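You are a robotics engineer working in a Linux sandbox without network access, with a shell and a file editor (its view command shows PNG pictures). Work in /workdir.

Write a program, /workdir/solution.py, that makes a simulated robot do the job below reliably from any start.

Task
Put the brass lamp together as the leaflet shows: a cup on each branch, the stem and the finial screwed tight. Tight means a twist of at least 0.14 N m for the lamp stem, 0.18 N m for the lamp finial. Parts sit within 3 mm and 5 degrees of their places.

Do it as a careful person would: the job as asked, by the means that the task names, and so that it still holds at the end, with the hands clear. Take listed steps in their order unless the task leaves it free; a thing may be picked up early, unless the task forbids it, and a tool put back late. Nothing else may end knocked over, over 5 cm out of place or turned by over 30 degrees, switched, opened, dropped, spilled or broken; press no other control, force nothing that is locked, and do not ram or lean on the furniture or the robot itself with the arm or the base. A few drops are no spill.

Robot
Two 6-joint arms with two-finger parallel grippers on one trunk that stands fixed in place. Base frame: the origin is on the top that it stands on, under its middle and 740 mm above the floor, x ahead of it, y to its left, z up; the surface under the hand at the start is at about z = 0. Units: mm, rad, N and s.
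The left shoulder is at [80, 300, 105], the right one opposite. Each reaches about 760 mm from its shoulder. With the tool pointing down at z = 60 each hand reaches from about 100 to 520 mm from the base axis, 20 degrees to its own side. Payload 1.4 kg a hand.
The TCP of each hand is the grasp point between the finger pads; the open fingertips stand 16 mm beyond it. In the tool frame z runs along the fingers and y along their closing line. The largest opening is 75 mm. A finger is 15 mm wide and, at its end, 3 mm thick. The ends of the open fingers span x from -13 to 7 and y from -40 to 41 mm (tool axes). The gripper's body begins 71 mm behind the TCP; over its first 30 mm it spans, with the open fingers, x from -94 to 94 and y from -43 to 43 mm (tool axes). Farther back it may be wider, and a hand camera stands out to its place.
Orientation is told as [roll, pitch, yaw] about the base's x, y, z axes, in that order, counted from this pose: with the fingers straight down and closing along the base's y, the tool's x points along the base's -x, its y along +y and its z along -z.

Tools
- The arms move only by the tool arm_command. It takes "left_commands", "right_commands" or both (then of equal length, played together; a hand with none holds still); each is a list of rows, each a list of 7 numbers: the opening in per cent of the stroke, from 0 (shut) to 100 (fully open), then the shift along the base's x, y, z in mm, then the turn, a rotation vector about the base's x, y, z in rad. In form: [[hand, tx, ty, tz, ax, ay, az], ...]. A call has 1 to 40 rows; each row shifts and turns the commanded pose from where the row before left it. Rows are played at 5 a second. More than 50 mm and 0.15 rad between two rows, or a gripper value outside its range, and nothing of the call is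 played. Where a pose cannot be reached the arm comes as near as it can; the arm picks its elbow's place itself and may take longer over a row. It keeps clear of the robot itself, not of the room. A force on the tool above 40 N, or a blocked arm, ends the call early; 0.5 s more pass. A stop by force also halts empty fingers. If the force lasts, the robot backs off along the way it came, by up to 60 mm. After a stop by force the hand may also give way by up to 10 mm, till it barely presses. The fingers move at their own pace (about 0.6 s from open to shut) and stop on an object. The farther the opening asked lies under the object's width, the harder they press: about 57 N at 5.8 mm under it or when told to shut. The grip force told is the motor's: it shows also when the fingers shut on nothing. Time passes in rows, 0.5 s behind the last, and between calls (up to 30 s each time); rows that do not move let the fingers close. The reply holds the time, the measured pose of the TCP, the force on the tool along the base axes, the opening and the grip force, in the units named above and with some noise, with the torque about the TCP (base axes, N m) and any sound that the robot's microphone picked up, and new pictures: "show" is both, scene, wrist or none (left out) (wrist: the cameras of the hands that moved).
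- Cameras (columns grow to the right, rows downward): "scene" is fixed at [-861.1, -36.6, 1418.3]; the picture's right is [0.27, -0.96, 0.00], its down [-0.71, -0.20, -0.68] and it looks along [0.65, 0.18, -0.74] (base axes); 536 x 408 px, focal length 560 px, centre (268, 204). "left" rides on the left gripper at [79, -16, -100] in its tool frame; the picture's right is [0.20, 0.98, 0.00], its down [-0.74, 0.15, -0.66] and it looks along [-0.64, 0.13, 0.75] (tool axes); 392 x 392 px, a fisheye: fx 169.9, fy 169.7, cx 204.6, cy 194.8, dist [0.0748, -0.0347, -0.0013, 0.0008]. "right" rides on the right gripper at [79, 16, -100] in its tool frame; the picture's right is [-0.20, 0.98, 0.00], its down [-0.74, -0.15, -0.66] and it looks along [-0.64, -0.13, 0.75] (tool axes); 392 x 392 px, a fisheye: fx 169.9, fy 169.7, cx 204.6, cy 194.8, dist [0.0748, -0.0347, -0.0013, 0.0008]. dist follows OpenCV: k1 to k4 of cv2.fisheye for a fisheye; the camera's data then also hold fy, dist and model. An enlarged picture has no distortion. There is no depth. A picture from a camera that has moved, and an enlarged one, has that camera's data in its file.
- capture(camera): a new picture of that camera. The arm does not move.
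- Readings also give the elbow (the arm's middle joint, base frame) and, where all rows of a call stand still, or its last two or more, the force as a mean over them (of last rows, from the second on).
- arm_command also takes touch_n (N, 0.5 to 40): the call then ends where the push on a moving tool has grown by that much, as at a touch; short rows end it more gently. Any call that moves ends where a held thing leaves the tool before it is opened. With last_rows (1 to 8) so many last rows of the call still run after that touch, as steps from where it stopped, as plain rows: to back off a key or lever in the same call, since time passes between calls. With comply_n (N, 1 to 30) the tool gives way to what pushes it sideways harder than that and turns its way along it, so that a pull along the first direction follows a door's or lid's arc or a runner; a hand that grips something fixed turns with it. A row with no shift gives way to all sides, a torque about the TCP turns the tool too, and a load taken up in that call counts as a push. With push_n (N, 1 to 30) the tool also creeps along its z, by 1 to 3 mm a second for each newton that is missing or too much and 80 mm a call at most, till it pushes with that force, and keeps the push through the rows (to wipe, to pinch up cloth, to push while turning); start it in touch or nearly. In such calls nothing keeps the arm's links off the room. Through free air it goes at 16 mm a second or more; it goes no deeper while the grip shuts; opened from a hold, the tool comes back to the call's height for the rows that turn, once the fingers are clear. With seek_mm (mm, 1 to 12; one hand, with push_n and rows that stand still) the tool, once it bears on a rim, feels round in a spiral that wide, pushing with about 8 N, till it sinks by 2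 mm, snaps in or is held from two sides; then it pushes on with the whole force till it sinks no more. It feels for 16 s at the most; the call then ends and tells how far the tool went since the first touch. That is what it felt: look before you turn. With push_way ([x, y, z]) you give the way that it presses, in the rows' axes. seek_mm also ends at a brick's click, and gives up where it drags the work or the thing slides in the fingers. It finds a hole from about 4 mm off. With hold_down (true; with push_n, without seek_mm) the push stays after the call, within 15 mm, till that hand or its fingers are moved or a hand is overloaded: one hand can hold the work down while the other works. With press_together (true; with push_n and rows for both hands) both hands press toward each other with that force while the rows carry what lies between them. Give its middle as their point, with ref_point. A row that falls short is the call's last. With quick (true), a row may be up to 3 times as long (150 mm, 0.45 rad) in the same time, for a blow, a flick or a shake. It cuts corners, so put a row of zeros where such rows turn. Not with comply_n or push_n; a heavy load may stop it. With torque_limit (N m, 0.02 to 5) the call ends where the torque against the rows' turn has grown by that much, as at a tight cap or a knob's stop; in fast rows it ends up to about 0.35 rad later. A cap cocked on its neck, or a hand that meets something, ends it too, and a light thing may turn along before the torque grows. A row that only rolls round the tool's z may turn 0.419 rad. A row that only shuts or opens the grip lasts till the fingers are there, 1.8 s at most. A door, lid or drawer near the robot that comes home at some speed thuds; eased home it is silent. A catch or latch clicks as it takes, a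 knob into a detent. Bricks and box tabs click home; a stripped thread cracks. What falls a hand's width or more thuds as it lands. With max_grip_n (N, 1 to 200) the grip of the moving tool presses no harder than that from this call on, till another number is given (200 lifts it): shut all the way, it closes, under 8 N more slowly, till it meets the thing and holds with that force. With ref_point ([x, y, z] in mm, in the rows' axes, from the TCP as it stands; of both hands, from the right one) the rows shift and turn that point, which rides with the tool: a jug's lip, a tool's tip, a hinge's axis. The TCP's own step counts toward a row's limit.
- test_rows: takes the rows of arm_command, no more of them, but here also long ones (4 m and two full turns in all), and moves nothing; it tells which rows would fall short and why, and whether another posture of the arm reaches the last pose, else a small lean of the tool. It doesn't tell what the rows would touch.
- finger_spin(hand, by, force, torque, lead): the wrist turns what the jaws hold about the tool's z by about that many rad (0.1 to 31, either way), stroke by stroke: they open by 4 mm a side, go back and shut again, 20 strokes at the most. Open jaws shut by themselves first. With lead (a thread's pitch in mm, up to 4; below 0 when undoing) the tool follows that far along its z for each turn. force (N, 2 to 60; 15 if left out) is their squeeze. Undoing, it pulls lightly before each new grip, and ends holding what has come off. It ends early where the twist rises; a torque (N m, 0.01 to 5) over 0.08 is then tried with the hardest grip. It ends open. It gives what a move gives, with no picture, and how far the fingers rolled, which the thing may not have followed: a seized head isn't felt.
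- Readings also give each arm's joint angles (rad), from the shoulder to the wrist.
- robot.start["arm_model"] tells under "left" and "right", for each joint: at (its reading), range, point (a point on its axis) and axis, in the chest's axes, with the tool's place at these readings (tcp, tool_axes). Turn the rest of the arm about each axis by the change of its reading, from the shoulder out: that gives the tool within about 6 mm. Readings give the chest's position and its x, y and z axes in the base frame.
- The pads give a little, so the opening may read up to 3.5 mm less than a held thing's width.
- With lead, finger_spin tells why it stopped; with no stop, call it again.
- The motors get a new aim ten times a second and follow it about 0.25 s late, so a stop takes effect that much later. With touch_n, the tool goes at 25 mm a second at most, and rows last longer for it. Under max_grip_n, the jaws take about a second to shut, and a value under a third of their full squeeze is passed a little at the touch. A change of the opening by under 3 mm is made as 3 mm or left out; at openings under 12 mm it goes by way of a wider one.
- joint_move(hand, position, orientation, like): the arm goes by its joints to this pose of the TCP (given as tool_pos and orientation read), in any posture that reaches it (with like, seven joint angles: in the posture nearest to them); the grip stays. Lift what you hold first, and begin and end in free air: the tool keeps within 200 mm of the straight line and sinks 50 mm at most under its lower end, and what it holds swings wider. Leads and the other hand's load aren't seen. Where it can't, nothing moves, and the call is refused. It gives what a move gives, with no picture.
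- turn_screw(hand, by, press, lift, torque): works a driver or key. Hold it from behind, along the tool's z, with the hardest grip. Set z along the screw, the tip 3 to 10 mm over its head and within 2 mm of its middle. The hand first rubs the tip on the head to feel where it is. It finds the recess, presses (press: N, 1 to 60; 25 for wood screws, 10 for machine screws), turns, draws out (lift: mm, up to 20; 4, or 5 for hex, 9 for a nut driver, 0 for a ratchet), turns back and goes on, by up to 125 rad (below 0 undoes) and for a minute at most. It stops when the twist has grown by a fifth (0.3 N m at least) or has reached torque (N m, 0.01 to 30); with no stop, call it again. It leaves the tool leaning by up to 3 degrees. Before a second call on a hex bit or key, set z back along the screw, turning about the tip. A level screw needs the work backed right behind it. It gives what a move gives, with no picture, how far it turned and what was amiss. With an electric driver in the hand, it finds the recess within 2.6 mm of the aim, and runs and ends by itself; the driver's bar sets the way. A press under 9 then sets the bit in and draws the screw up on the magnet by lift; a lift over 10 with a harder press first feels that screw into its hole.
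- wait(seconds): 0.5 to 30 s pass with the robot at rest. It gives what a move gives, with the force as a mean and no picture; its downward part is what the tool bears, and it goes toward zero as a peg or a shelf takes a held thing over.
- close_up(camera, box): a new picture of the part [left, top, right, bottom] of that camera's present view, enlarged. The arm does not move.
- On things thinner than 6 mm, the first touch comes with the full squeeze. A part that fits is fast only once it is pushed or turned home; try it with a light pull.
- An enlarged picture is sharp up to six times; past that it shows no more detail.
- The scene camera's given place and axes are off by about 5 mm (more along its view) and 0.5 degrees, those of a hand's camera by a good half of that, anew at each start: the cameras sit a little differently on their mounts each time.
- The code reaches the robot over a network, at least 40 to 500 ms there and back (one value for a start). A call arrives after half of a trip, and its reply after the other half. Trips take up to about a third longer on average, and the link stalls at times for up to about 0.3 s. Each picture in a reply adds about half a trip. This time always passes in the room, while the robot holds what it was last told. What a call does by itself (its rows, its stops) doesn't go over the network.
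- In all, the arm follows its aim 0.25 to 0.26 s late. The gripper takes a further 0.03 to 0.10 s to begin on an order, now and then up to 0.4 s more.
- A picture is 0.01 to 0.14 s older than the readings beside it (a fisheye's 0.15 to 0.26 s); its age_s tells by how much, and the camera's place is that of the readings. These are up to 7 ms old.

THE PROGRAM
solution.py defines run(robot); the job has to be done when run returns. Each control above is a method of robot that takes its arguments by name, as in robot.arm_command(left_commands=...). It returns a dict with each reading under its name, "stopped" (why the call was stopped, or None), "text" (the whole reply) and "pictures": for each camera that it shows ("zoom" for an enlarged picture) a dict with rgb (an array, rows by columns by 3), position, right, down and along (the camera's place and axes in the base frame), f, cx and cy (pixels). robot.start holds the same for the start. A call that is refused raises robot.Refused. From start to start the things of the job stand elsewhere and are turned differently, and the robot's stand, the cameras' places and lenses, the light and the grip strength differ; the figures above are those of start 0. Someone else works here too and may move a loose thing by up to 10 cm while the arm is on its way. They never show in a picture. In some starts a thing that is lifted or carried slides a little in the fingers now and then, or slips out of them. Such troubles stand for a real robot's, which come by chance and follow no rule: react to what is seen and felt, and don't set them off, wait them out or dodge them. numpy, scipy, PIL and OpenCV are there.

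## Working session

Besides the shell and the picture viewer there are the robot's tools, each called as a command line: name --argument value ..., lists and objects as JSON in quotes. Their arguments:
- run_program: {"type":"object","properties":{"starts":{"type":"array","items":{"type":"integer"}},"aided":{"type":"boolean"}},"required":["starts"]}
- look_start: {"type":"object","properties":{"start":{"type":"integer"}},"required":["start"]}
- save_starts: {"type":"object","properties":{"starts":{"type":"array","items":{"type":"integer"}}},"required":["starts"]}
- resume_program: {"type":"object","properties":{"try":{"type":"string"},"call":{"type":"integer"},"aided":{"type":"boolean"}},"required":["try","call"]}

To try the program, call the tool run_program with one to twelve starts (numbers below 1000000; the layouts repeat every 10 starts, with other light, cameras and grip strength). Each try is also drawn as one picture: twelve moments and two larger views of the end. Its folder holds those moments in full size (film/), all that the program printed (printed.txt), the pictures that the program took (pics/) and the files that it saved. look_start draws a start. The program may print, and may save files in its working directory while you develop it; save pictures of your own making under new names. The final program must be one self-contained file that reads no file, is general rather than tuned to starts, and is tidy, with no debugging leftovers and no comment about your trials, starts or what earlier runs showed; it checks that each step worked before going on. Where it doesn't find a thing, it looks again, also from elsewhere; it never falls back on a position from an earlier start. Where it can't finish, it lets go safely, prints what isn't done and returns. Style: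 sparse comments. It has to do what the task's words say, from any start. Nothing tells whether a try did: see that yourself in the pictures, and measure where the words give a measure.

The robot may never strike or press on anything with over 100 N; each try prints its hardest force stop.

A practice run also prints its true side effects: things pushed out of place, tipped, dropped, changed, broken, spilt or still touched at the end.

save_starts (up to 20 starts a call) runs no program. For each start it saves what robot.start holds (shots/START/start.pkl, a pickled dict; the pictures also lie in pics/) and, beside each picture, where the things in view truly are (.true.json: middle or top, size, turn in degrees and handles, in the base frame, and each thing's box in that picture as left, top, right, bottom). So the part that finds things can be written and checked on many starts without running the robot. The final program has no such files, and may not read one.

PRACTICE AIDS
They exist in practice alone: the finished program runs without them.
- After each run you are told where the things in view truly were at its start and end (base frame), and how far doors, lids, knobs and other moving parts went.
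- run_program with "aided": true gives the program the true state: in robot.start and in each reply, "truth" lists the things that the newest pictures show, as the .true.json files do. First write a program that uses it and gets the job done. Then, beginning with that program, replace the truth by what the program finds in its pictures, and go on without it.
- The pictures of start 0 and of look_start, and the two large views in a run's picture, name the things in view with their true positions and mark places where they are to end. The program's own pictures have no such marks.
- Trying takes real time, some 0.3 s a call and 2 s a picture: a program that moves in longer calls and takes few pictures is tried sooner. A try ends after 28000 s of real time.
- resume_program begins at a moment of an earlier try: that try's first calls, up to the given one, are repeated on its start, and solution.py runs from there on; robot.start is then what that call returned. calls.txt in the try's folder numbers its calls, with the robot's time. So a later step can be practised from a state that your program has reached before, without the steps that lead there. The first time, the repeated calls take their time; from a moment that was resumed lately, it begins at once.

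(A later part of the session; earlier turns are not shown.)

```bash
cd /workdir; cat src/i_grasps.py src/j_handle.py
```

```text
# ---------------------------------------------------------------- choosing grasps

# where a part may be pinched: point, closing line, width, merit
PINCHES = dict(
    branch=[((0, 0, 39), EY, 5.6, 6), ((21, 0, 39), EY, 5.6, 2), ((76.3, 0, 27), EY, 5.6, -2), ((76.3, 0, 26), EX, 7.4, -3),
            ((0, 0, 20), EX, 13.7, -2), ((21, 0, 39.3), EZ, 7.4, -2), ((59, 0, 11.8), EZ, 7.3, -2)]
    + [((76.3, 0, 43.5), rz(a * DEG) @ EX, 7.1, -7) for a in range(0, 180, 30)],
    cup=[((0, 0, 28.5), EY, 45.5, 4), ((0, 0, 3), EY, 23.8, -6)],
    dish=[((0, 0, 6), EY, 59, 4)],
    spacer=[((0, 0, 11), EY, 35.6, 4), ((11, 0, 11), EZ, 22, -3)],
    bowl=[((0, 0, 16), EY, 22, 4)],
    stem=[((0, 0, 46), EY, 29, 4), ((0, 0, 74), EY, 27.8, 0), ((0, 0, 6), EY, 32, -4), ((0, 0, 100), EY, 7, -9)],
    finial=[((0, 0, 8), EY, 26, 4), ((0, 0, 32), EY, 23.6, 1), ((0, 0, 29), EZ, 58, -7)],
)
# where on the pads: point in the tool's frame, merit
PADS = (((1, 0, 4), 2), ((3, 0, 9), 1), ((4.5, 0, 12.5), -1), ((4.8, 0, 14.3), -4))
SPINS = np.array([pose(rz(a)) for a in np.arange(0, 360, 10) * DEG])
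SKEWS = np.array([-12, 12, -24, 24]) * DEG
PLAY = 16.


class Grasps:
    """Tool poses G in a part's frame that pinch it."""

    def __init__(self, kind, G, width, merit):
        self.kind, self.G, self.width, self.merit = kind, np.array(G), np.array(width), np.array(merit)

    def only(self, which):
        return Grasps(self.kind, self.G[which], self.width[which], self.merit[which])


def grasps_of(kind):
    rows, tree = [], TREES[kind]
    for point, closing, width, merit in PINCHES[kind]:
        balls = hand_balls(width + 7, np.array([79, 0, -100]))
        for line in (closing, -closing) if kind == 'branch' or closing is EZ else (closing,):
            for a in np.arange(0, 360, 10) * DEG:
                ahead = rot(line * a) @ (EX if closing is EZ else EZ)
                R = np.c_[np.cross(line, ahead), line, ahead]
                shown = R[:, 0] @ (SHAPES[kind].middle - point) > 15
                for pad, bonus in PADS:
                    G = pose(R, point - R @ pad)
                    b = moved(G, balls)
                    if (tree.query(b[:, :3], distance_upper_bound=40)[0] - b[:, 3]).min() > 2.5:
                        rows.append((G, width, merit + bonus + 1.5 * shown))
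    return Grasps(kind, *zip(*rows))


GRASPS = {kind: grasps_of(kind) for kind in PINCHES}


def backed(T, distance):
    """Tool poses drawn back from a part, between straight up and along the fingers."""
    up = EZ - T[..., :3, 1] * T[..., 2:3, 1]
    B = T.copy()
    B[..., :3, 3] += distance * unit(.8 * up - T[..., :3, 2])
    return B


def raised(T, height):
    return shift(z=height) @ T


class Stop:
    """The ways an arm can come to a part at the pose T with open fingers, and lift it by rise.

    tools[g, s] is grasp g in its variant s: spun about a round part, or askew on one that will turn into line."""

    def __init__(self, space, grasps, T, rise, askew=False):
        self.space, self.arm, self.grasps, self.T, self.rise = space, space.arm, grasps, T, rise
        kind = grasps.kind
        if kind != 'branch':
            T = T @ pose(rz(heading(T[2, :2]))) @ SPINS
        tools = T.reshape(-1, 4, 4) @ grasps.G[:, None]
        turns = [np.zeros(3)]
        if askew and (kind == 'branch' or kind in ('stem', 'finial') and abs(self.T[2, 2]) < .5):
            turns += [a * axis for a in SKEWS for axis in ([EZ, self.T[:3, 0]] if kind == 'branch' else [EZ])]
        self.skew = np.repeat(norm(np.array(turns)), tools.shape[1])
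        pinch = tools[..., :3, :] @ [3, 0, 9, 1]
        tools = np.array([pose(rot(turn)) @ tools for turn in turns])
        tools[..., :3, 3] += pinch - tools[..., :3, :] @ [3, 0, 9, 1]
        tools = np.concatenate(tools, 1)
        self.tools, self.hope, self.known = tools, np.full(tools.shape[:2], -np.inf), {}
        may = np.nonzero((tools[..., 2, :] @ [-44, 0, -120, 1] > 36) & (tools[..., 2, 3] > 2))
        room = np.full(len(may[0]), 9.)
        for way in (lambda t: raised(t, rise), lambda t: backed(t, 30), lambda t: t):
            may, room = tuple(k[room > .05] for k in may), room[room > .05]
            q = solve(self.arm.base.T, way(tools[may])) - self.arm.errors[:6]
            room = np.minimum(room, leeway(q))
        self.hope[may] = np.where(room > .05, 16 * np.minimum(room, .25) - 8 * np.abs(tools[may][:, 2, 1]) - 1.5 * np.abs(q[:, 4] - 1.57)
                                  - .6 * np.abs(q[:, 5]) - 18 * self.skew[may[1]], -np.inf)

    def opening(self, g, s):
        return min(self.grasps.width[g] + PLAY + 30 * self.skew[s], STROKE)

    def gap(self, g, s):
        if (g, s) not in self.known:
            T, opening = self.tools[g, s], self.opening(g, s)
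            way = np.array([T, backed(T, 10), backed(T, 30), raised(T, self.rise)])
            balls = moved(inv(self.T) @ way[:3], hand_balls(opening, self.arm.mount[:3, 3]))
            gap = (TREES[self.grasps.kind].query(balls[..., :3], distance_upper_bound=30)[0] - balls[..., 3]).min() * 1.5
            for part in (way[:1], way[2:]):
                if gap > 2.5:
                    q = self.arm.joints(part)
                    gap = min(gap, self.space.clearance(q, opening, far=10).min()) if leeway(q).min() > .03 else 0
            self.known[g, s] = gap
        return self.known[g, s]

    def best(self, g, least=-np.inf):
        """The score and the variant that suit grasp g best."""
        top, variant = least, None
        for s in np.argsort(-self.hope[g])[:24]:
            if self.hope[g, s] + 7 <= top + .5 or self.hope[g, s] == -np.inf:
                break
            gap = self.gap(g, s)
            if gap > 2.5 and self.hope[g, s] + .7 * gap > top:
                top, variant = self.hope[g, s] + .7 * gap, s
        return top, variant


class InHand:
    """Stands for the first stop when the thing is held already."""

    def __init__(self, arm):
        self.arm, self.hope = arm, np.zeros((1, 1))
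        self.grasps = Grasps(arm.held.kind, [inv(arm.held.local)], [arm.width], [6])

    def best(self, g, least):
        return 7, 0


class Anywhere:
    """Stands for a second stop that any grasp suits."""
    hope = np.zeros((1, 1))

    def best(self, g, least):
        return 0, 0


ANYWHERE = Anywhere()


class Leg:
    """One carry: the grasp g that serves best at both stops, with its variants i and j."""

    def __init__(self, first, second, least=-20.):
        self.first, self.second, self.arm, self.score, self.g = first, second, first.arm, least, None
        merit = first.grasps.merit
        onward = second.hope.max(1) + 0 * merit
        hope = merit + first.hope.max(1) + onward
        for g in np.argsort(-hope):
            if hope[g] + 14 <= self.score + 1:
                break
            a, i = first.best(g, self.score - merit[g] - onward[g] - 7)
            if i is not None:
                b, j = second.best(g, self.score - merit[g] - a)
                if j is not None:
                    self.score, self.g, self.i, self.j = merit[g] + a + b, g, i, j

    def __bool__(self):
        return self.g is not None
# ---------------------------------------------------------------- picking up and fitting

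class Seat:
    """Where a part goes: on host at local, entered from depth above; a thread bites at the height bite."""

    def __init__(self, kind, host, local, depth=0., bite=0.):
        self.kind, self.host, self.local, self.depth, self.bite = kind, host, local, depth, bite
        self.part, self.done = None, False

    @property
    def T(self):
        return self.host.T @ self.local

    def offset(self, thing):
        """A part's sideways offset, its height and its tilt (with its turn, for a branch)."""
        D = inv(self.T) @ thing.T
        return norm(D[:2, 3]), D[2, 3], norm(rotvec(D)) if self.kind == 'branch' else angle(D[:3, 2], EZ)

    def holds(self, thing, height=0.):
        aside, above, tilt = self.offset(thing)
        return aside < 2.5 and -2.5 < above < height + 2 and tilt < 4.5 * DEG


def must(stopped):
    if stopped:
        raise Trouble(stopped)


def sight(world, arm, thing):
    """Looks for a thing where it should be, then a little farther round."""
    if world.look(arm, thing)[0]:
        return True
    thing.loosen(thing.freedom(4, 7))
    return world.look(arm, thing)[0] or world.look(None, thing)[0]


def approach(world, arm, thing, tool, opening):
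    """Brings the open fingers round a thing; the tool's pose follows what is seen on the way."""
    planned, relative = thing.T, inv(thing.T) @ tool
    arm.opening = opening
    far = arm.joints(np.array([backed(tool, 70), backed(tool, 50)]))
    stages = (70, 30, 12) if leeway(far).min() > .04 and Space(world, arm).clearance(far, opening).min() > 8 else (30, 12)
    travel(world, arm, arm.joints(backed(tool, stages[0])))
    for distance in stages:
        if distance != stages[0]:
            must(arm.glide(backed(thing.T @ relative, distance), rest=1))
        if not (sight(world, arm, thing) if distance == stages[0] else world.look(arm, thing)[0] or sight(world, arm, thing)):
            world.forget(thing)
            raise Trouble(f'the {thing.kind} is not where it was')
        if norm(apply(thing.T, thing.shape.hull) - apply(planned, thing.shape.hull)).max() > 7:
            raise Replan
    must(arm.glide(thing.T @ relative, mm=4))
    settle(arm, thing.T @ relative, .9, 2)


def pick(world, leg, thing):
    arm, stop, g = leg.arm, leg.first, leg.g
    approach(world, arm, thing, stop.tools[g, leg.i], stop.opening(g, leg.i))
    arm.grip(0, rest=3)
    trace('gripped', thing.kind, stop.grasps.width[g], arm.width, arm.squeeze)
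    if not max(stop.grasps.width[g] - 6, 1.5) < arm.width < stop.grasps.width[g] + 4:
        arm.grip(stop.opening(g, leg.i), rest=3)
        arm.glide(backed(arm.T, 30))
        thing.loosen(thing.freedom(3, 5))
        raise Trouble(f'missed the {thing.kind}')
    askew = stop.skew[leg.i] / DEG
    thing.reset(arm, inv(stop.grasps.G[g]), spread(1.2 + .12 * askew, 2 + .25 * askew))
    thing.moves += 1
    arm.hold(thing)
    must(arm.glide(raised(arm.T, 25), mm=6, rest=1))
    check_hold(world, arm)
    trace('in hand', untwist(stop.grasps.G[g] @ thing.local) / [1, 1, 1, DEG, DEG, DEG], arm.width, arm.force)


def check_hold(world, arm):
    """Sees how the held thing sits in the fingers now."""
    if not arm.still_holds():
        raise Trouble(f'lost the {arm.held.kind}')
    arm.held.loosen(spread(.3, 1.))
    if not sight(world, arm, arm.held):
        arm.held.loosen(spread(6, 18))
        if not sight(world, arm, arm.held):
            raise Trouble(f'cannot see how the {arm.held.kind} is held')


def over(T, arm, near):
    """The tool's pose that holds the thing at the pose T, a round one spun so that the tool is like near."""
    thing = arm.held
    if thing.kind != 'branch':
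        R = T[:3, :3].T @ near[:3, :3] @ thing.local[:3, :3]
        T = T @ pose(rz(np.arctan2(R[1, 0] - R[0, 1], R[0, 0] + R[1, 1])))
    return T @ inv(thing.local)


def bring(world, arm, seat, near):
    """Carries the held thing to just above its seat; returns the tool's pose by the thing's height."""
    def goal(height):
        return over(raised(seat.T, height), arm, near)

    def usable(*heights):
        q = arm.joints(np.array([goal(h) for h in heights]))
        if leeway(q).min() < .01 or Space(world, arm).clearance(q, arm.width + 8).min() < .5:
            raise Replan

    usable(0, seat.depth + 16)
    travel(world, arm, arm.joints(goal(seat.depth + 16)))
    check_hold(world, arm)
    usable(0, seat.depth + 16)
    return goal


def line_up(world, arm, seat, goal):
    thing, host = arm.held, seat.host
    mouth = apply(seat.T, 22 * np.r_[np.eye(3), -np.eye(3)] + [0, 0, seat.depth])
    world.foot.loosen(world.foot.freedom(.3, .3))
    if not (world.look(arm, host)[0] | world.look(None, host)[0]):
        world.foot.loosen(world.foot.freedom(4, 4))
        world.look(None, world.foot)
        world.look(arm, host)
    for height in (6, 3):
        settle(arm, goal(seat.depth + height), .8, 2)
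        points = np.vstack([mouth, apply(thing.T, thing.shape.hull)])
        world.look(None, thing, host, points=points)
        if not world.look(arm, thing, host, points=points)[0]:
            check_hold(world, arm)
    settle(arm, goal(seat.depth + 2), .45)
    trace('lined up', np.round(seat.offset(thing), 2))


def work_down(arm, seat, goal, height, press):
    """Lowers the held thing to a height; where it catches, it is eased round in small circles."""
    for radius in (0, 1.2, 2.2, 3.2):
        T = goal(height - press - radius)
        way = [shift(radius * np.cos(a), radius * np.sin(a)) @ T for a in np.arange(20 if radius else 0) * np.pi / 5]
        must(arm.glide(*way, T, mm=1.5 if height > seat.depth - 8 else 3, trust=0, rest=2))
        trace('lowered', height, radius, np.round(seat.offset(arm.held), 2), arm.force, arm.torque)
        if seat.offset(arm.held)[1] < height + 1.3:
            return True
    return False


def let_go(arm, away=30):
    opening = min(arm.width + PLAY - 2, STROKE)
    arm.grip(opening, rest=2)
    arm.hold(None)
    if arm.glide(backed(arm.T, away), rest=1):
        arm.glide(raised(arm.T, 12), rest=1)


def insert(world, arm, seat, near):
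    """Fits the held thing on its seat, lets go and sees that it sits there."""
    thing, goal = arm.held, bring(world, arm, seat, near)
    for _ in range(3):
        line_up(world, arm, seat, goal)
        if work_down(arm, seat, goal, seat.depth - 4, 2) and work_down(arm, seat, goal, seat.bite, 1.5):
            break
        must(arm.glide(goal(seat.depth + 12), mm=3, rest=1))
        arm.loosen(6)
        check_hold(world, arm)
    else:
        raise Trouble(f'the {thing.kind} does not go home')
    spun = inv(seat.T) @ thing.T
    thing.reset(seat.host, seat.local @ pose(rz(heading(spun[:3, 0]) * (thing.kind != 'branch')), (0, 0, seat.bite)),
                spread((.5, .5, 1.5), (1, 1, 1)))
    thing.seat, seat.part = seat, thing
    let_go(arm)
    seen = sight(world, arm, thing)
    trace('placed', thing.kind, seen, np.round(seat.offset(thing), 2))
    if not seen:
        world.forget(thing)
        raise Trouble(f'the {thing.kind} did not stay on')
    world.look(None, thing)
    if not seat.holds(thing, seat.bite):
        thing.seat = seat.part = None
        raise Trouble(f'the {thing.kind} does not sit right')


def put_down(world, arm, T, near):
    thing, seat = arm.held, Seat(arm.held.kind, world.table, T)
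    goal = bring(world, arm, seat, near)
    settle(arm, goal(5), .8, 2)
    world.look(arm, thing)
    must(arm.glide(goal(-1.5), mm=1.5, trust=0, rest=2))
    lying = goal(0) @ thing.local
    thing.propped = False
    thing.reset(None, lying, spread(.1, .1))
    thing.loosen(thing.freedom(1.5, 3))
    let_go(arm)
    if not sight(world, arm, thing):
        world.forget(thing)
        raise Trouble(f'the {thing.kind} did not stay where it was put')


def stroke_grasp(world, arm, thing):
    """The grasp that can be swung farthest round a thing: its score, the tool's first pose, the width and the arc."""
    stop = Stop(Space(world, arm, [thing, world.other(arm)]), GRASPS[thing.kind], thing.seat.T, 4)
    hope = stop.grasps.merit + .8 * np.minimum((stop.hope > -np.inf).sum(1), 14)
    best = (-np.inf, None, 0, 0)
    for g in np.argsort(-hope)[:60]:
        if hope[g] <= best[0]:
            break
        free = [stop.hope[g, s] > -np.inf and stop.gap(g, s) > 3.5 for s in range(36)]
        n, s = max((next((n for n in range(14) if not free[s - n]), 14), s) for s in range(36))
        if n > 3 and stop.grasps.merit[g] + .8 * n > best[0]:
            best = (stop.grasps.merit[g] + .8 * n, stop.tools[g, s], stop.grasps.width[g], (n - 1) * 10 * DEG)
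    return best


def screw(world, arm, thing, tool, width, arc):
    """Turns a thing down its thread, stroke by stroke, until it twice stops the hand with the full twist."""
    seat, opening, stops = thing.seat, width + PLAY - 2, 0
    limit = TIGHT[thing.kind] + .08
    make_room(world, arm, thing.middle)
    start = inv(seat.T) @ tool
    approach(world, arm, thing, raised(tool, seat.offset(thing)[1]), opening)

    def turned(a, down=0.):
        return seat.T @ pose(rz(-a), (0, 0, max(seat.offset(thing)[1], 0) - down)) @ start

    for _ in range(int(5.5 * 2 * np.pi / arc)):
        settle(arm, turned(0), .6, 2)
        arm.grip(0, rest=3)
        if abs(arm.width - width + 1) > 5:
            raise Trouble(f'missed the {thing.kind}')
        angles = np.linspace(0, arc, int(arc / (.04 if stops else .09)) + 2)[1:]
        before = arm.torque[2]
        stopped = arm.glide(*[turned(a, .4 + .3 * a) for a in angles], rad=.12, trust=0, rest=1, torque_limit=limit)
        went = np.clip(-heading((inv(seat.T) @ arm.T @ inv(start))[:3, 0]), 0, arc)
        trace('stroke', round(went / DEG), stopped, before, arm.torque, arm.width, np.round(seat.offset(thing), 2))
        arm.grip(opening, rest=2)
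        thing.nudge(np.array([0, 0, -min(PITCH * went / (2 * np.pi), max(seat.offset(thing)[1], 0)), 0, 0, 0]))
        thing.loosen(spread((.1, .1, .3), .2))
        world.foot.loosen(world.foot.freedom(*((1.5, 2) if stopped else (.4, .4))))
        world.look(None, thing, world.foot)
        world.look(arm, thing)
        stops = stops + 1 if stopped and 'torque' in stopped and (went < .5 or not stops) else 0
        if stops >= 2 and seat.holds(thing, -.7):
            let_go(arm)
            return
        if stops > 3:
            break
        must(arm.glide(*[turned(a) for a in np.linspace(went, 0, int(went / .13) + 2)[1:]], mm=12, rad=.14, rest=1))
    let_go(arm)
    raise Trouble(f'the {thing.kind} does not get tight')
```

```bash
cd /workdir; cat src/k_plan.py src/m_main.py; cat dev/harness.py dev/batch.py
```

```text
# ---------------------------------------------------------------- what to do with a part

def finished_lamp(world):
    """Points on the parts that are not yet on the lamp, at their places."""
    return [apply(T, SURFACE[kind][::3]) for kind, T in lamp_poses(world.foot.T)]


def spots(world, thing, arms):
    """Free places on the table that suit these arms, the best first."""
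    grid = np.stack(np.meshgrid(np.arange(60, 640, 20.), np.arange(-600, 600, 20.), [0.]), -1).reshape(-1, 3)
    taken = [apply(t.T, SURFACE[t.kind][::7]) for t in world.things if t is not thing]
    taken = np.vstack(taken + world.props + finished_lamp(world) + [MAST[:, :3]] + [a.base.T[:3, 3] + beads(-100 * EY, 100 * EY, 20)[:, :3] for a in world.arms.values()])
    room = np.minimum(cKDTree(taken[:, :2]).query(grid[:, :2])[0], world.margin(grid)) - thing.shape.radius
    score = np.minimum(room, 70) - sum(.25 * np.maximum(np.abs(norm(grid - arm.base.T[:3, 3] * [1, 1, 0]) - 330) - 50, 0) for arm in arms)
    chosen = []
    for k in np.argsort(-score):
        if room[k] > 15 and all(norm(grid[k] - p) > 70 for p in chosen) and len(chosen) < 6:
            chosen.append(grid[k])
    return chosen


def lying_at(kind, spot, ways):
    """Poses of a part at rest on a spot."""
    for rest in RESTS[kind][:ways]:
        for a in range(0, 360, 30) if kind == 'branch' or abs(rest[2, 2]) < .9 else [0]:
            yield pose(rz(a * DEG), spot) @ rest


class Options:
    """The carries that are open to a thing, from where it is now."""

    def __init__(self, world, thing):
        self.world, self.thing, self.grasps = world, thing, GRASPS[thing.kind]
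        self.holder = thing.parent if thing.parent in world.arms.values() else None
        self.spaces = {arm: Space(world, arm, [thing, world.other(arm)]) for arm in world.arms.values()}
        if self.holder:
            self.here = {self.holder: InHand(self.holder)}
        else:
            self.here = {arm: Stop(space, self.grasps, thing.T, 25, True) for arm, space in self.spaces.items()}
            self.here = {arm: stop for arm, stop in self.here.items() if Leg(stop, ANYWHERE)}

    def toll(self, arm):
        return 0 if arm.calibrated else 7

    def to(self, T, rise, least=-20.):
        """The best carry to the pose T."""
        legs = [Leg(stop, Stop(self.spaces[arm], stop.grasps, T, rise), least + self.toll(arm)) for arm, stop in self.here.items()]
        return max(filter(None, legs), key=lambda leg: leg.score - self.toll(leg.arm), default=None)

    def by_table(self, seats, least):
        """The best carry to a spot from which the thing can go on to a seat later."""
        world, kind, best = self.world, self.thing.kind, None
        later = {arm: Space(world, arm, [self.thing, world.other(arm)], finished_lamp(world)[:5 if kind == 'branch' else None])
                 for arm in self.spaces}
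        for arm in sorted(self.spaces, key=lambda a: norm(a.base.T[:3, 3] - world.foot.middle)):
            ends = [Stop(self.spaces[arm], self.grasps, seat.T, seat.depth + 16) for seat in seats]
            for giver in sorted(self.here, key=lambda a: a is not arm):
                for spot in spots(world, self.thing, {arm, giver}):
                    for T in lying_at(kind, spot, 2 if kind in ('stem', 'finial') else 1):
                        start = Stop(later[arm], self.grasps, T, 25)
                        onward = max(Leg(start, end, least + self.toll(arm)).score for end in ends) - self.toll(arm)
                        leg = self.to(T, 16, least - 8) if onward > least + .1 else None
                        if leg:
                            best, least = leg, min(onward, leg.score + 8 - self.toll(leg.arm))
                    if best and least > 12:
                        return best
        return best

    def nearer(self):
        """Any carry that leaves the thing in a handier place, upright if it can be."""
        for arm in self.here:
            for spot in spots(self.world, self.thing, {arm, self.world.arms['left' if self.world.foot.middle[1] > 0 else 'right']})[:3]:
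                poses = list(lying_at(self.thing.kind, spot, 3))
                for k in np.lexsort((self.world.rng.random(len(poses)), [-round(T[2, 2], 1) for T in poses])):
                    leg = self.to(poses[k], 16)
                    if leg:
                        return leg


def carry(world, thing, leg, seat=None):
    """Takes a thing to its seat or, without one, to the table."""
    arm, near = leg.arm, leg.second.tools[leg.g, leg.j]
    trace('carry', arm.side, thing.kind, thing.middle.round(), 'to', leg.second.T[:3, 3].round(), bool(seat), round(leg.score, 1), leg.first.grasps.width[leg.g])
    make_room(world, arm, thing.middle, near[:3, 3])
    if not arm.calibrated:
        make_room(world, arm, world.foot.middle)
        calibrate(world, arm)
        raise Replan
    if not arm.held:
        pick(world, leg, thing)
    if seat:
        insert(world, arm, seat, near)
    else:
        put_down(world, arm, leg.second.T, near)


def rake(world, thing):
    """Draws a thing that is too far off for a pinch toward the robot with the shut fingers."""
    arm = min(world.arms.values(), key=lambda a: norm(a.base.T[:3, 3] - thing.middle))
    if not arm.calibrated:
        make_room(world, arm, world.foot.middle)
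        calibrate(world, arm)
    make_room(world, arm, thing.middle)
    space, points = Space(world, arm, [thing]), apply(thing.T, SURFACE[thing.kind])
    centre, tree, best = points.mean(0), cKDTree(points), (-np.inf, None)
    out = unit((centre - arm.base.T[:3, 3]) * [1, 1, 0])
    fingers = hand_balls(0, arm.mount[:3, 3])[:2 * len(FINGER)]
    line = points[np.abs((points - centre) @ np.cross(EZ, out)) < 5]
    for tilt in np.arange(30, 80, 3) * DEG:
        for roll in np.arange(-110, 111, 20) * DEG:
            R = rz(heading(out)) @ ry(-tilt) @ rz(roll) @ DOWN
            for beyond in range(-6, 20, 4):
                tip = centre * [1, 1, 0] + out * (((line - centre) @ out).max() + beyond)
                tools = np.array([pose(R, tip + z * EZ - R @ [5, 0, 16]) for z in np.arange(3, line[:, 2].max(), 1.5)])
                tools = tools[leeway(solve(arm.base.T, tools)) > 0]
                balls = moved(tools, fingers)
                tools = tools[(tree.query(balls[..., :3], distance_upper_bound=20)[0] - balls[..., 3]).min(-1) > .5]
                for T in tools:
                    score = -apply(T, [5, 0, 16])[2] + .15 * beyond
                    if score <= best[0]:
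                        break
                    way = np.array([raised(T, 25), T, shift(*-45 * out) @ T, shift(*-90 * out) @ T])
                    q = arm.joints(way)
                    if leeway(q).min() > .02 and space.clearance(q, 0).min() > 4:
                        best = (score, way)
    if best[1] is None:
        raise Trouble(f'the {thing.kind} is out of reach')
    way = inv(thing.T) @ best[1]
    trace('rake', best[0], best[1][1])
    arm.opening = 0
    travel(world, arm, arm.joints(best[1][0]))
    if sight(world, arm, thing) and norm((thing.T @ way[1] - best[1][1])[:3, 3]) < 12:
        way = shift(*(thing.T @ way[1] - best[1][1])[:3, 3]) @ best[1]
        settle(arm, way[1], 1., 2)
        arm.glide(raised(way[2], -1.5), raised(way[3], -1.5), mm=3.5, trust=0, rest=2)
        arm.glide(shift(*-20 * out) @ raised(arm.T, 45), rest=3)
    thing.moves += 1
    world.forget(thing)
# ---------------------------------------------------------------- the job

TIGHT = dict(stem=.14, finial=.18)
PITCH = 1.25
# kind: its host, its poses on the host, the depth of the fit, the height where a thread bites
JOINTS = dict(
    branch=('foot', [pose(rz(k * 72 * DEG)) @ shift(30, 0, 87) for k in range(5)], 20, 0),
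    cup=('branch', [shift(76.3, 0, 37.1)], 12.1, 0),
    stem=('foot', [shift(z=109)], 10, 3.4),
    dish=('stem', [shift(z=75.7)], 63.1, 0),
    spacer=('stem', [shift(z=85.7)], 53.1, 0),
    bowl=('stem', [shift(z=107.7)], 31.1, 0),
    finial=('stem', [shift(z=129.8)], 9, 3.4),
)


def lamp_poses(foot):
    poses = [('foot', foot)]
    for kind, (host, places, _, _) in JOINTS.items():
        poses += [(kind, T @ place) for name, T in list(poses) if name == host for place in places]
    return poses[1:]


def seats_of(world, kind):
    host, places, depth, bite = JOINTS[kind]
    hosts = [t for t in world.things if t.kind == host and (t.seat or t is world.foot)]
    return [t.seats.setdefault((kind, k), Seat(kind, t, place, depth, bite)) for t in hosts for k, place in enumerate(places)]


def loose(world, kind):
    return [t for t in world.things if t.kind == kind and not t.seat]


def advance(world, kind, seats):
    """Makes the next carry toward filling these empty seats."""
    things = [arm.held for arm in world.arms.values() if arm.held] or loose(world, kind)
    if not things:
        raise Trouble(f'no {kind} found')
    options = [Options(world, thing) for thing in things]
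    if things[0].kind != kind:
        return relocate(world, options[0])
    legs = [[o.to(seat.T, seat.depth + 16) for seat in seats] for o in options]
    scores = np.array([[leg.score - o.toll(leg.arm) if leg else -30 for leg in row] for o, row in zip(options, legs)])
    i, j = max(zip(*linear_sum_assignment(np.clip(scores, 0, 20) + .01 * scores, maximize=True)), key=lambda pair: scores[pair])
    trace('scores', scores.round().tolist())
    if scores[i, j] < 8 - 8 * things[i].moves:
        i = max(range(len(things)), key=lambda k: bool(options[k].here) + .001 * scores[k].max() - .1 * things[k].moves)
        j = np.argmax(scores[i])
        detour = options[i].by_table(seats, max(scores[i, j] + 4, -10))
        if detour:
            return carry(world, things[i], detour)
    if legs[i][j]:
        return carry(world, things[i], legs[i][j], seats[j])
    relocate(world, options[i])


def relocate(world, options):
    if not options.here:
        return rake(world, options.thing)
    leg = options.nearer()
    if not leg:
        raise Trouble(f'no place for the {options.thing.kind}')
    carry(world, options.thing, leg)


def hemmed_in(world):
    """The loose things that no hand could take once the lamp has grown."""
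    lamp, found = finished_lamp(world), []
    for thing in [t for kind in JOINTS for t in loose(world, kind)]:
        others = [t for t in world.things if t.kind in JOINTS and not t.seat] + list(world.arms.values())
        stops = (Stop(Space(world, arm, others, lamp[:5 if thing.kind == 'branch' else None]), GRASPS[thing.kind], thing.T, 25, True)
                 for arm in world.arms.values())
        if not thing.moves and not any(Leg(stop, ANYWHERE, 2) for stop in stops):
            found.append(thing)
    return sorted(found, key=lambda t: norm(t.middle[:2] - world.foot.middle[:2]))


def clear_round_foot(world):
    """Moves one thing that the lamp would hem in; tells whether there was one."""
    for thing in [arm.held for arm in world.arms.values() if arm.held] or hemmed_in(world):
        options = Options(world, thing)
        host, places, depth, _ = JOINTS[thing.kind]
        seats = [Seat(thing.kind, world.table, T, depth) for kind, T in lamp_poses(world.foot.T) if kind == thing.kind]
        leg = options.by_table(seats[:2], -10)
        if leg:
            carry(world, thing, leg)
        else:
            relocate(world, options)
        return True
    return False


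def tighten(world, seat):
    thing = seat.part
    choices = [(stroke_grasp(world, arm, thing), arm) for arm in world.arms.values()]
    (score, *grasp), arm = max(choices, key=lambda c: c[0][0] + 7 * c[1].calibrated)
    if score == -np.inf:
        raise Trouble(f'no hand can turn the {thing.kind}')
    if not arm.calibrated:
        make_room(world, arm, thing.middle)
        calibrate(world, arm)
    screw(world, arm, thing, *grasp)
    seat.done = True


def next_step(world):
    """Does the next thing that the lamp lacks; tells whether there was one."""
    for kind in JOINTS:
        seats = seats_of(world, kind)
        empty = [seat for seat in seats if not seat.part]
        if empty:
            if len(loose(world, kind)) < len(empty):
                search(world, [kind])
            advance(world, kind, empty)
            return True
        if kind in TIGHT and not seats[0].done:
            tighten(world, seats[0])
            return True
    return False


def recover(world):
    """Gets the hands clear after a step has failed."""
    for arm in world.arms.values():
        if arm.held and not arm.still_holds():
            world.forget(arm.held)
            arm.hold(None)
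            world.robot.wait(seconds=2)
        if not arm.held and arm.width < arm.opening - 3 or arm.squeeze > 10 and not arm.held:
            arm.grip(min(arm.width + PLAY, STROKE), rest=3)


def keep_at(world, step, patience):
    """Repeats a step until it has nothing left to do."""
    for _ in range(120):
        try:
            if not step(world):
                return True
        except Replan:
            trace('replan')
        except Trouble as trouble:
            print('Trouble:', trouble)
            patience -= 1
            recover(world)
            if patience < 0:
                break
    return False


def lacking(world):
    """What the lamp lacks, by a last look at every part."""
    notes = []
    for kind in JOINTS:
        seats = seats_of(world, kind)
        count = sum(bool(seat.part) for seat in seats)
        if count < COUNTS[kind]:
            notes.append(f'{COUNTS[kind] - count} {kind} not fitted')
        elif kind in TIGHT and not seats[0].done:
            notes.append(f'{kind} not tight')
    return notes


def run(robot):
    world = World(robot)
    survey(world)
    if not (world.foot or search(world, ['foot'])):
        print('Not done: the lamp foot was not found.')
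        return
    arm = min(world.arms.values(), key=lambda a: norm(a.base.T[:3, 3] - world.foot.middle))
    make_room(world, arm, world.foot.middle)
    calibrate(world, arm)
    search(world, ['foot', *JOINTS])
    keep_at(world, clear_round_foot, 4)
    keep_at(world, next_step, 14)
    for arm in world.arms.values():
        park(world, arm)
    notes = lacking(world)
    print('Not done: ' + ', '.join(notes) + '.' if notes else 'The lamp is assembled.')
import os
os.environ['OMP_NUM_THREADS']='1';os.environ['OPENBLAS_NUM_THREADS']='1'
exec(open('/workdir/dev/lib.py').read())
import traceback,builtins,sys
cv2.setNumThreads(1)
NAMES.update(rack='branch holder',can='furniture polish can');KINDS={v:k for k,v in NAMES.items()}
class JLog:
    n=0
    def __len__(s):return s.n
    def append(s,e):
        e['rgb']=cv2.imencode('.jpg',e['rgb'],[cv2.IMWRITE_JPEG_QUALITY,95])[1];e['call']=ROBOT.n;e['truth']=ROBOT.truth
        with open('log.pkl','ab') as f:pickle.dump(e,f)
        s.n+=1
LOG=JLog();VERB[0]=1
def print(*a,**k):
    with open('trace.txt','a') as f:builtins.print('#%d'%ROBOT.n,*a,file=f)
    if a and a[0]=='Trouble:':SHORT.append('#%d %s'%(ROBOT.n,a[1]))
SHORT=[]
class Proxy:
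    def __init__(s):s.r=None;s.n=0;s.truth=None;s.t=0
    def __reduce__(s):return 'ROBOT'
    def __getattr__(s,k):
        v=getattr(s.r,k)
        if k in('start','Refused'):return v
        def f(**kw):
            r=v(**kw);s.n+=1;s.t=r.get('time',s.t)
            if r.get('truth') is not None:s.truth=r['truth']
            if r.get('stopped'):print('   stopped:',r['stopped'])
            t=r.get('text','')
            for l in t.split('\n'):
                if 'sound' in l or 'hear' in l:print('   ',l)
            return r
        return f
ROBOT=Proxy()
def compare(w,truth,big=0):
    out=[];left=list(w.things)
    for t in truth:
        if t['name'] not in KINDS:continue
        k=KINDS[t['name']];c=np.array(t['centre'])
        near=sorted((x for x in left if x.kind==k),key=lambda x:norm(x.middle-c))
        if not near or norm(near[0].middle-c)>45:out.append('MISS %s%s'%(k,c.round()));continue
        left.remove(near[0]);d=near[0].middle-c
        if norm(d)>=big:out.append('%s %s t%.2f%s'%(k,d.round(),near[0].trust,'p'*near[0].propped))
    return out+['EXTRA %s%s t%.2f'%(x.kind,x.middle.round(),x.trust) for x in left]
def guarded(body):
    def run(robot):
        r=wrap_robot(robot);t0=time.time()
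        try:body(r)
        except Exception:
            print(traceback.format_exc());SHORT.append(traceback.format_exc()[-500:])
        builtins.print('calls %d time %.0f real %.0f cpu %.0f'%(ROBOT.n,ROBOT.t,time.time()-t0,time.process_time()),*SHORT[-12:],sep='; ')
    return run
_next,_clear,_run=next_step,clear_round_foot,run
WORLD=[None]
def snap(w):
    WORLD[0]=w
    pickle.dump(w,open('ck%d.pkl'%ROBOT.n,'wb'));print('--- checkpoint',ROBOT.n,'t=%.0f'%ROBOT.t,'cpu=%.0f'%time.process_time())
    if ROBOT.truth and not getattr(w,'shown',0):
        w.shown=1;print(*compare(w,ROBOT.capture(camera='scene')['truth']),sep='; ')
def next_step(w):snap(w);return _next(w)
def clear_round_foot(w):snap(w);return _clear(w)
def full(robot):
    _run(robot);SHORT.append(str(lacking(WORLD[0])))
def resumed(folder,n,clear=False):
    def body(robot):
        ROBOT.n=n;w=pickle.load(open('/workdir/runs/%s/ck%d.pkl'%(folder,n),'rb'))
        if clear:keep_at(w,clear_round_foot,4)
        keep_at(w,next_step,PATIENCE[0])
        for a in w.arms.values():park(w,a)
        SHORT.append(str(lacking(w)))
    return guarded(body)
PATIENCE=[14]
from harness import *
from builtins import print
import glob
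def data(run,side,maxcall=9999):
    L=loadlog('../runs/'+run);ck=sorted(glob.glob('../runs/%s/ck*.pkl'%run),key=lambda f:int(f.split('ck')[-1][:-4]))
    w=pickle.load(open(ck[0],'rb'));a=w.arms[side];D=[]
    for i,e in enumerate(L):
        if e['side']!=side or 'info' not in e or e['q']<.55 or e['kind'] not in('foot','cup','branch','dish','bowl','spacer') or e['call']>maxcall:continue
        S=e['cam']@e['T'];sh=SHAPES[e['kind']];m=apply(S,sh.middle)
        c=[t for t in e['truth'] if t['name']==NAMES[e['kind']] and norm(np.array(t['centre'])-m)<30]
        if not c or c[0]['tilt']>30:continue
        t=c[0]
        if e['kind']!='foot' and abs(t['centre'][2]-apply(RESTS[e['kind']][0],sh.middle)[2])>.7:continue
        y=t['yaw']*DEG
        if e['kind']=='foot':y+=72*DEG*np.round(wrap(heading(S[:3,0])-y)/72/DEG)
        elif e['kind']!='branch':y=heading(S[:3,0])
        R=rz(y)@RESTS[e['kind']][0][:3,:3];T=pose(R,np.array(t['centre'])-R@sh.middle)
        q=solve(a.told_base,e['told']@inv(a.mount))
        sight=np.r_[inv(e['T'])[:3,3],0,0,0]
        N=spread(.5,.3)+np.outer(sight,sight)*.004**2
        W=e['info']@np.linalg.inv(np.eye(6)+N@e['info']);W=(W+W.T)/2;ev,V=np.linalg.eigh(W)
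        D.append((i,q,T,e['T'],(V*np.sqrt(np.maximum(ev,0))).T,e['kind']))
    return a,D
def solve_all(a,D,sig,extra=None,show=True):
    Q=np.array([d[1] for d in D]);a.load=0;tq=a.weight(chain(a.told_base,Q));L0=LINKS.copy()
    def res(x):
        p=x*sig;G=globals()
        import harness
        harness.LINKS=L0+np.array([(0,0,0),(0,0,0),(0,0,p[24]),(p[25],0,0),(0,0,p[26]),(0,0,p[27])])
        off=p[6:12]+p[12:18]*tq+(extra(Q,tq,p[28:]) if extra else 0)
        C=chain(a.told_base@twist(p[:6]),Q+off)[:,6]@a.mount@twist(p[18:24]);harness.LINKS=L0
        res.r=np.array([untwist(inv(d[3])@inv(c)@d[2]) for c,d in zip(C,D)])
        res.w=np.array([d[4]@r for d,r in zip(D,res.r)])
        return np.r_[res.w.ravel(),x]
    s=least_squares(res,np.zeros(len(sig)),loss='soft_l1');res(s.x);p=s.x*sig
    print(' n',len(D),'cost %.0f'%s.cost,'base',p[:3],p[3:6]/DEG,'off',p[6:12]/DEG,'comp',p[12:18]/DEG,'mount',p[18:21],p[21:24]/DEG,'links',p[24:28],p[28:]/DEG)
    return res,p
def sigs(base=3,brot=.3,off=3,comp=.5,links=1e-3,extra=()):
    return np.r_[[base]*3,[brot*DEG]*3,[off*DEG]*6,[comp*DEG]*6,[2.5]*3,[.4*DEG]*3,[links]*4,np.array(extra)*DEG]
if __name__=='__main__':
    for run,side in (('017_start48','left'),('017_start44','left'),('017_start44','right')):
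        a,D=data(run,side,700);print(run,side)
        solve_all(a,D,sigs());r,p=solve_all(a,D,sigs(links=5))
        for k in np.argsort(-norm(r.w))[:4]:print('   ',D[k][0],D[k][5],D[k][1],r.r[k][:3],r.r[k][3:]/DEG)
```

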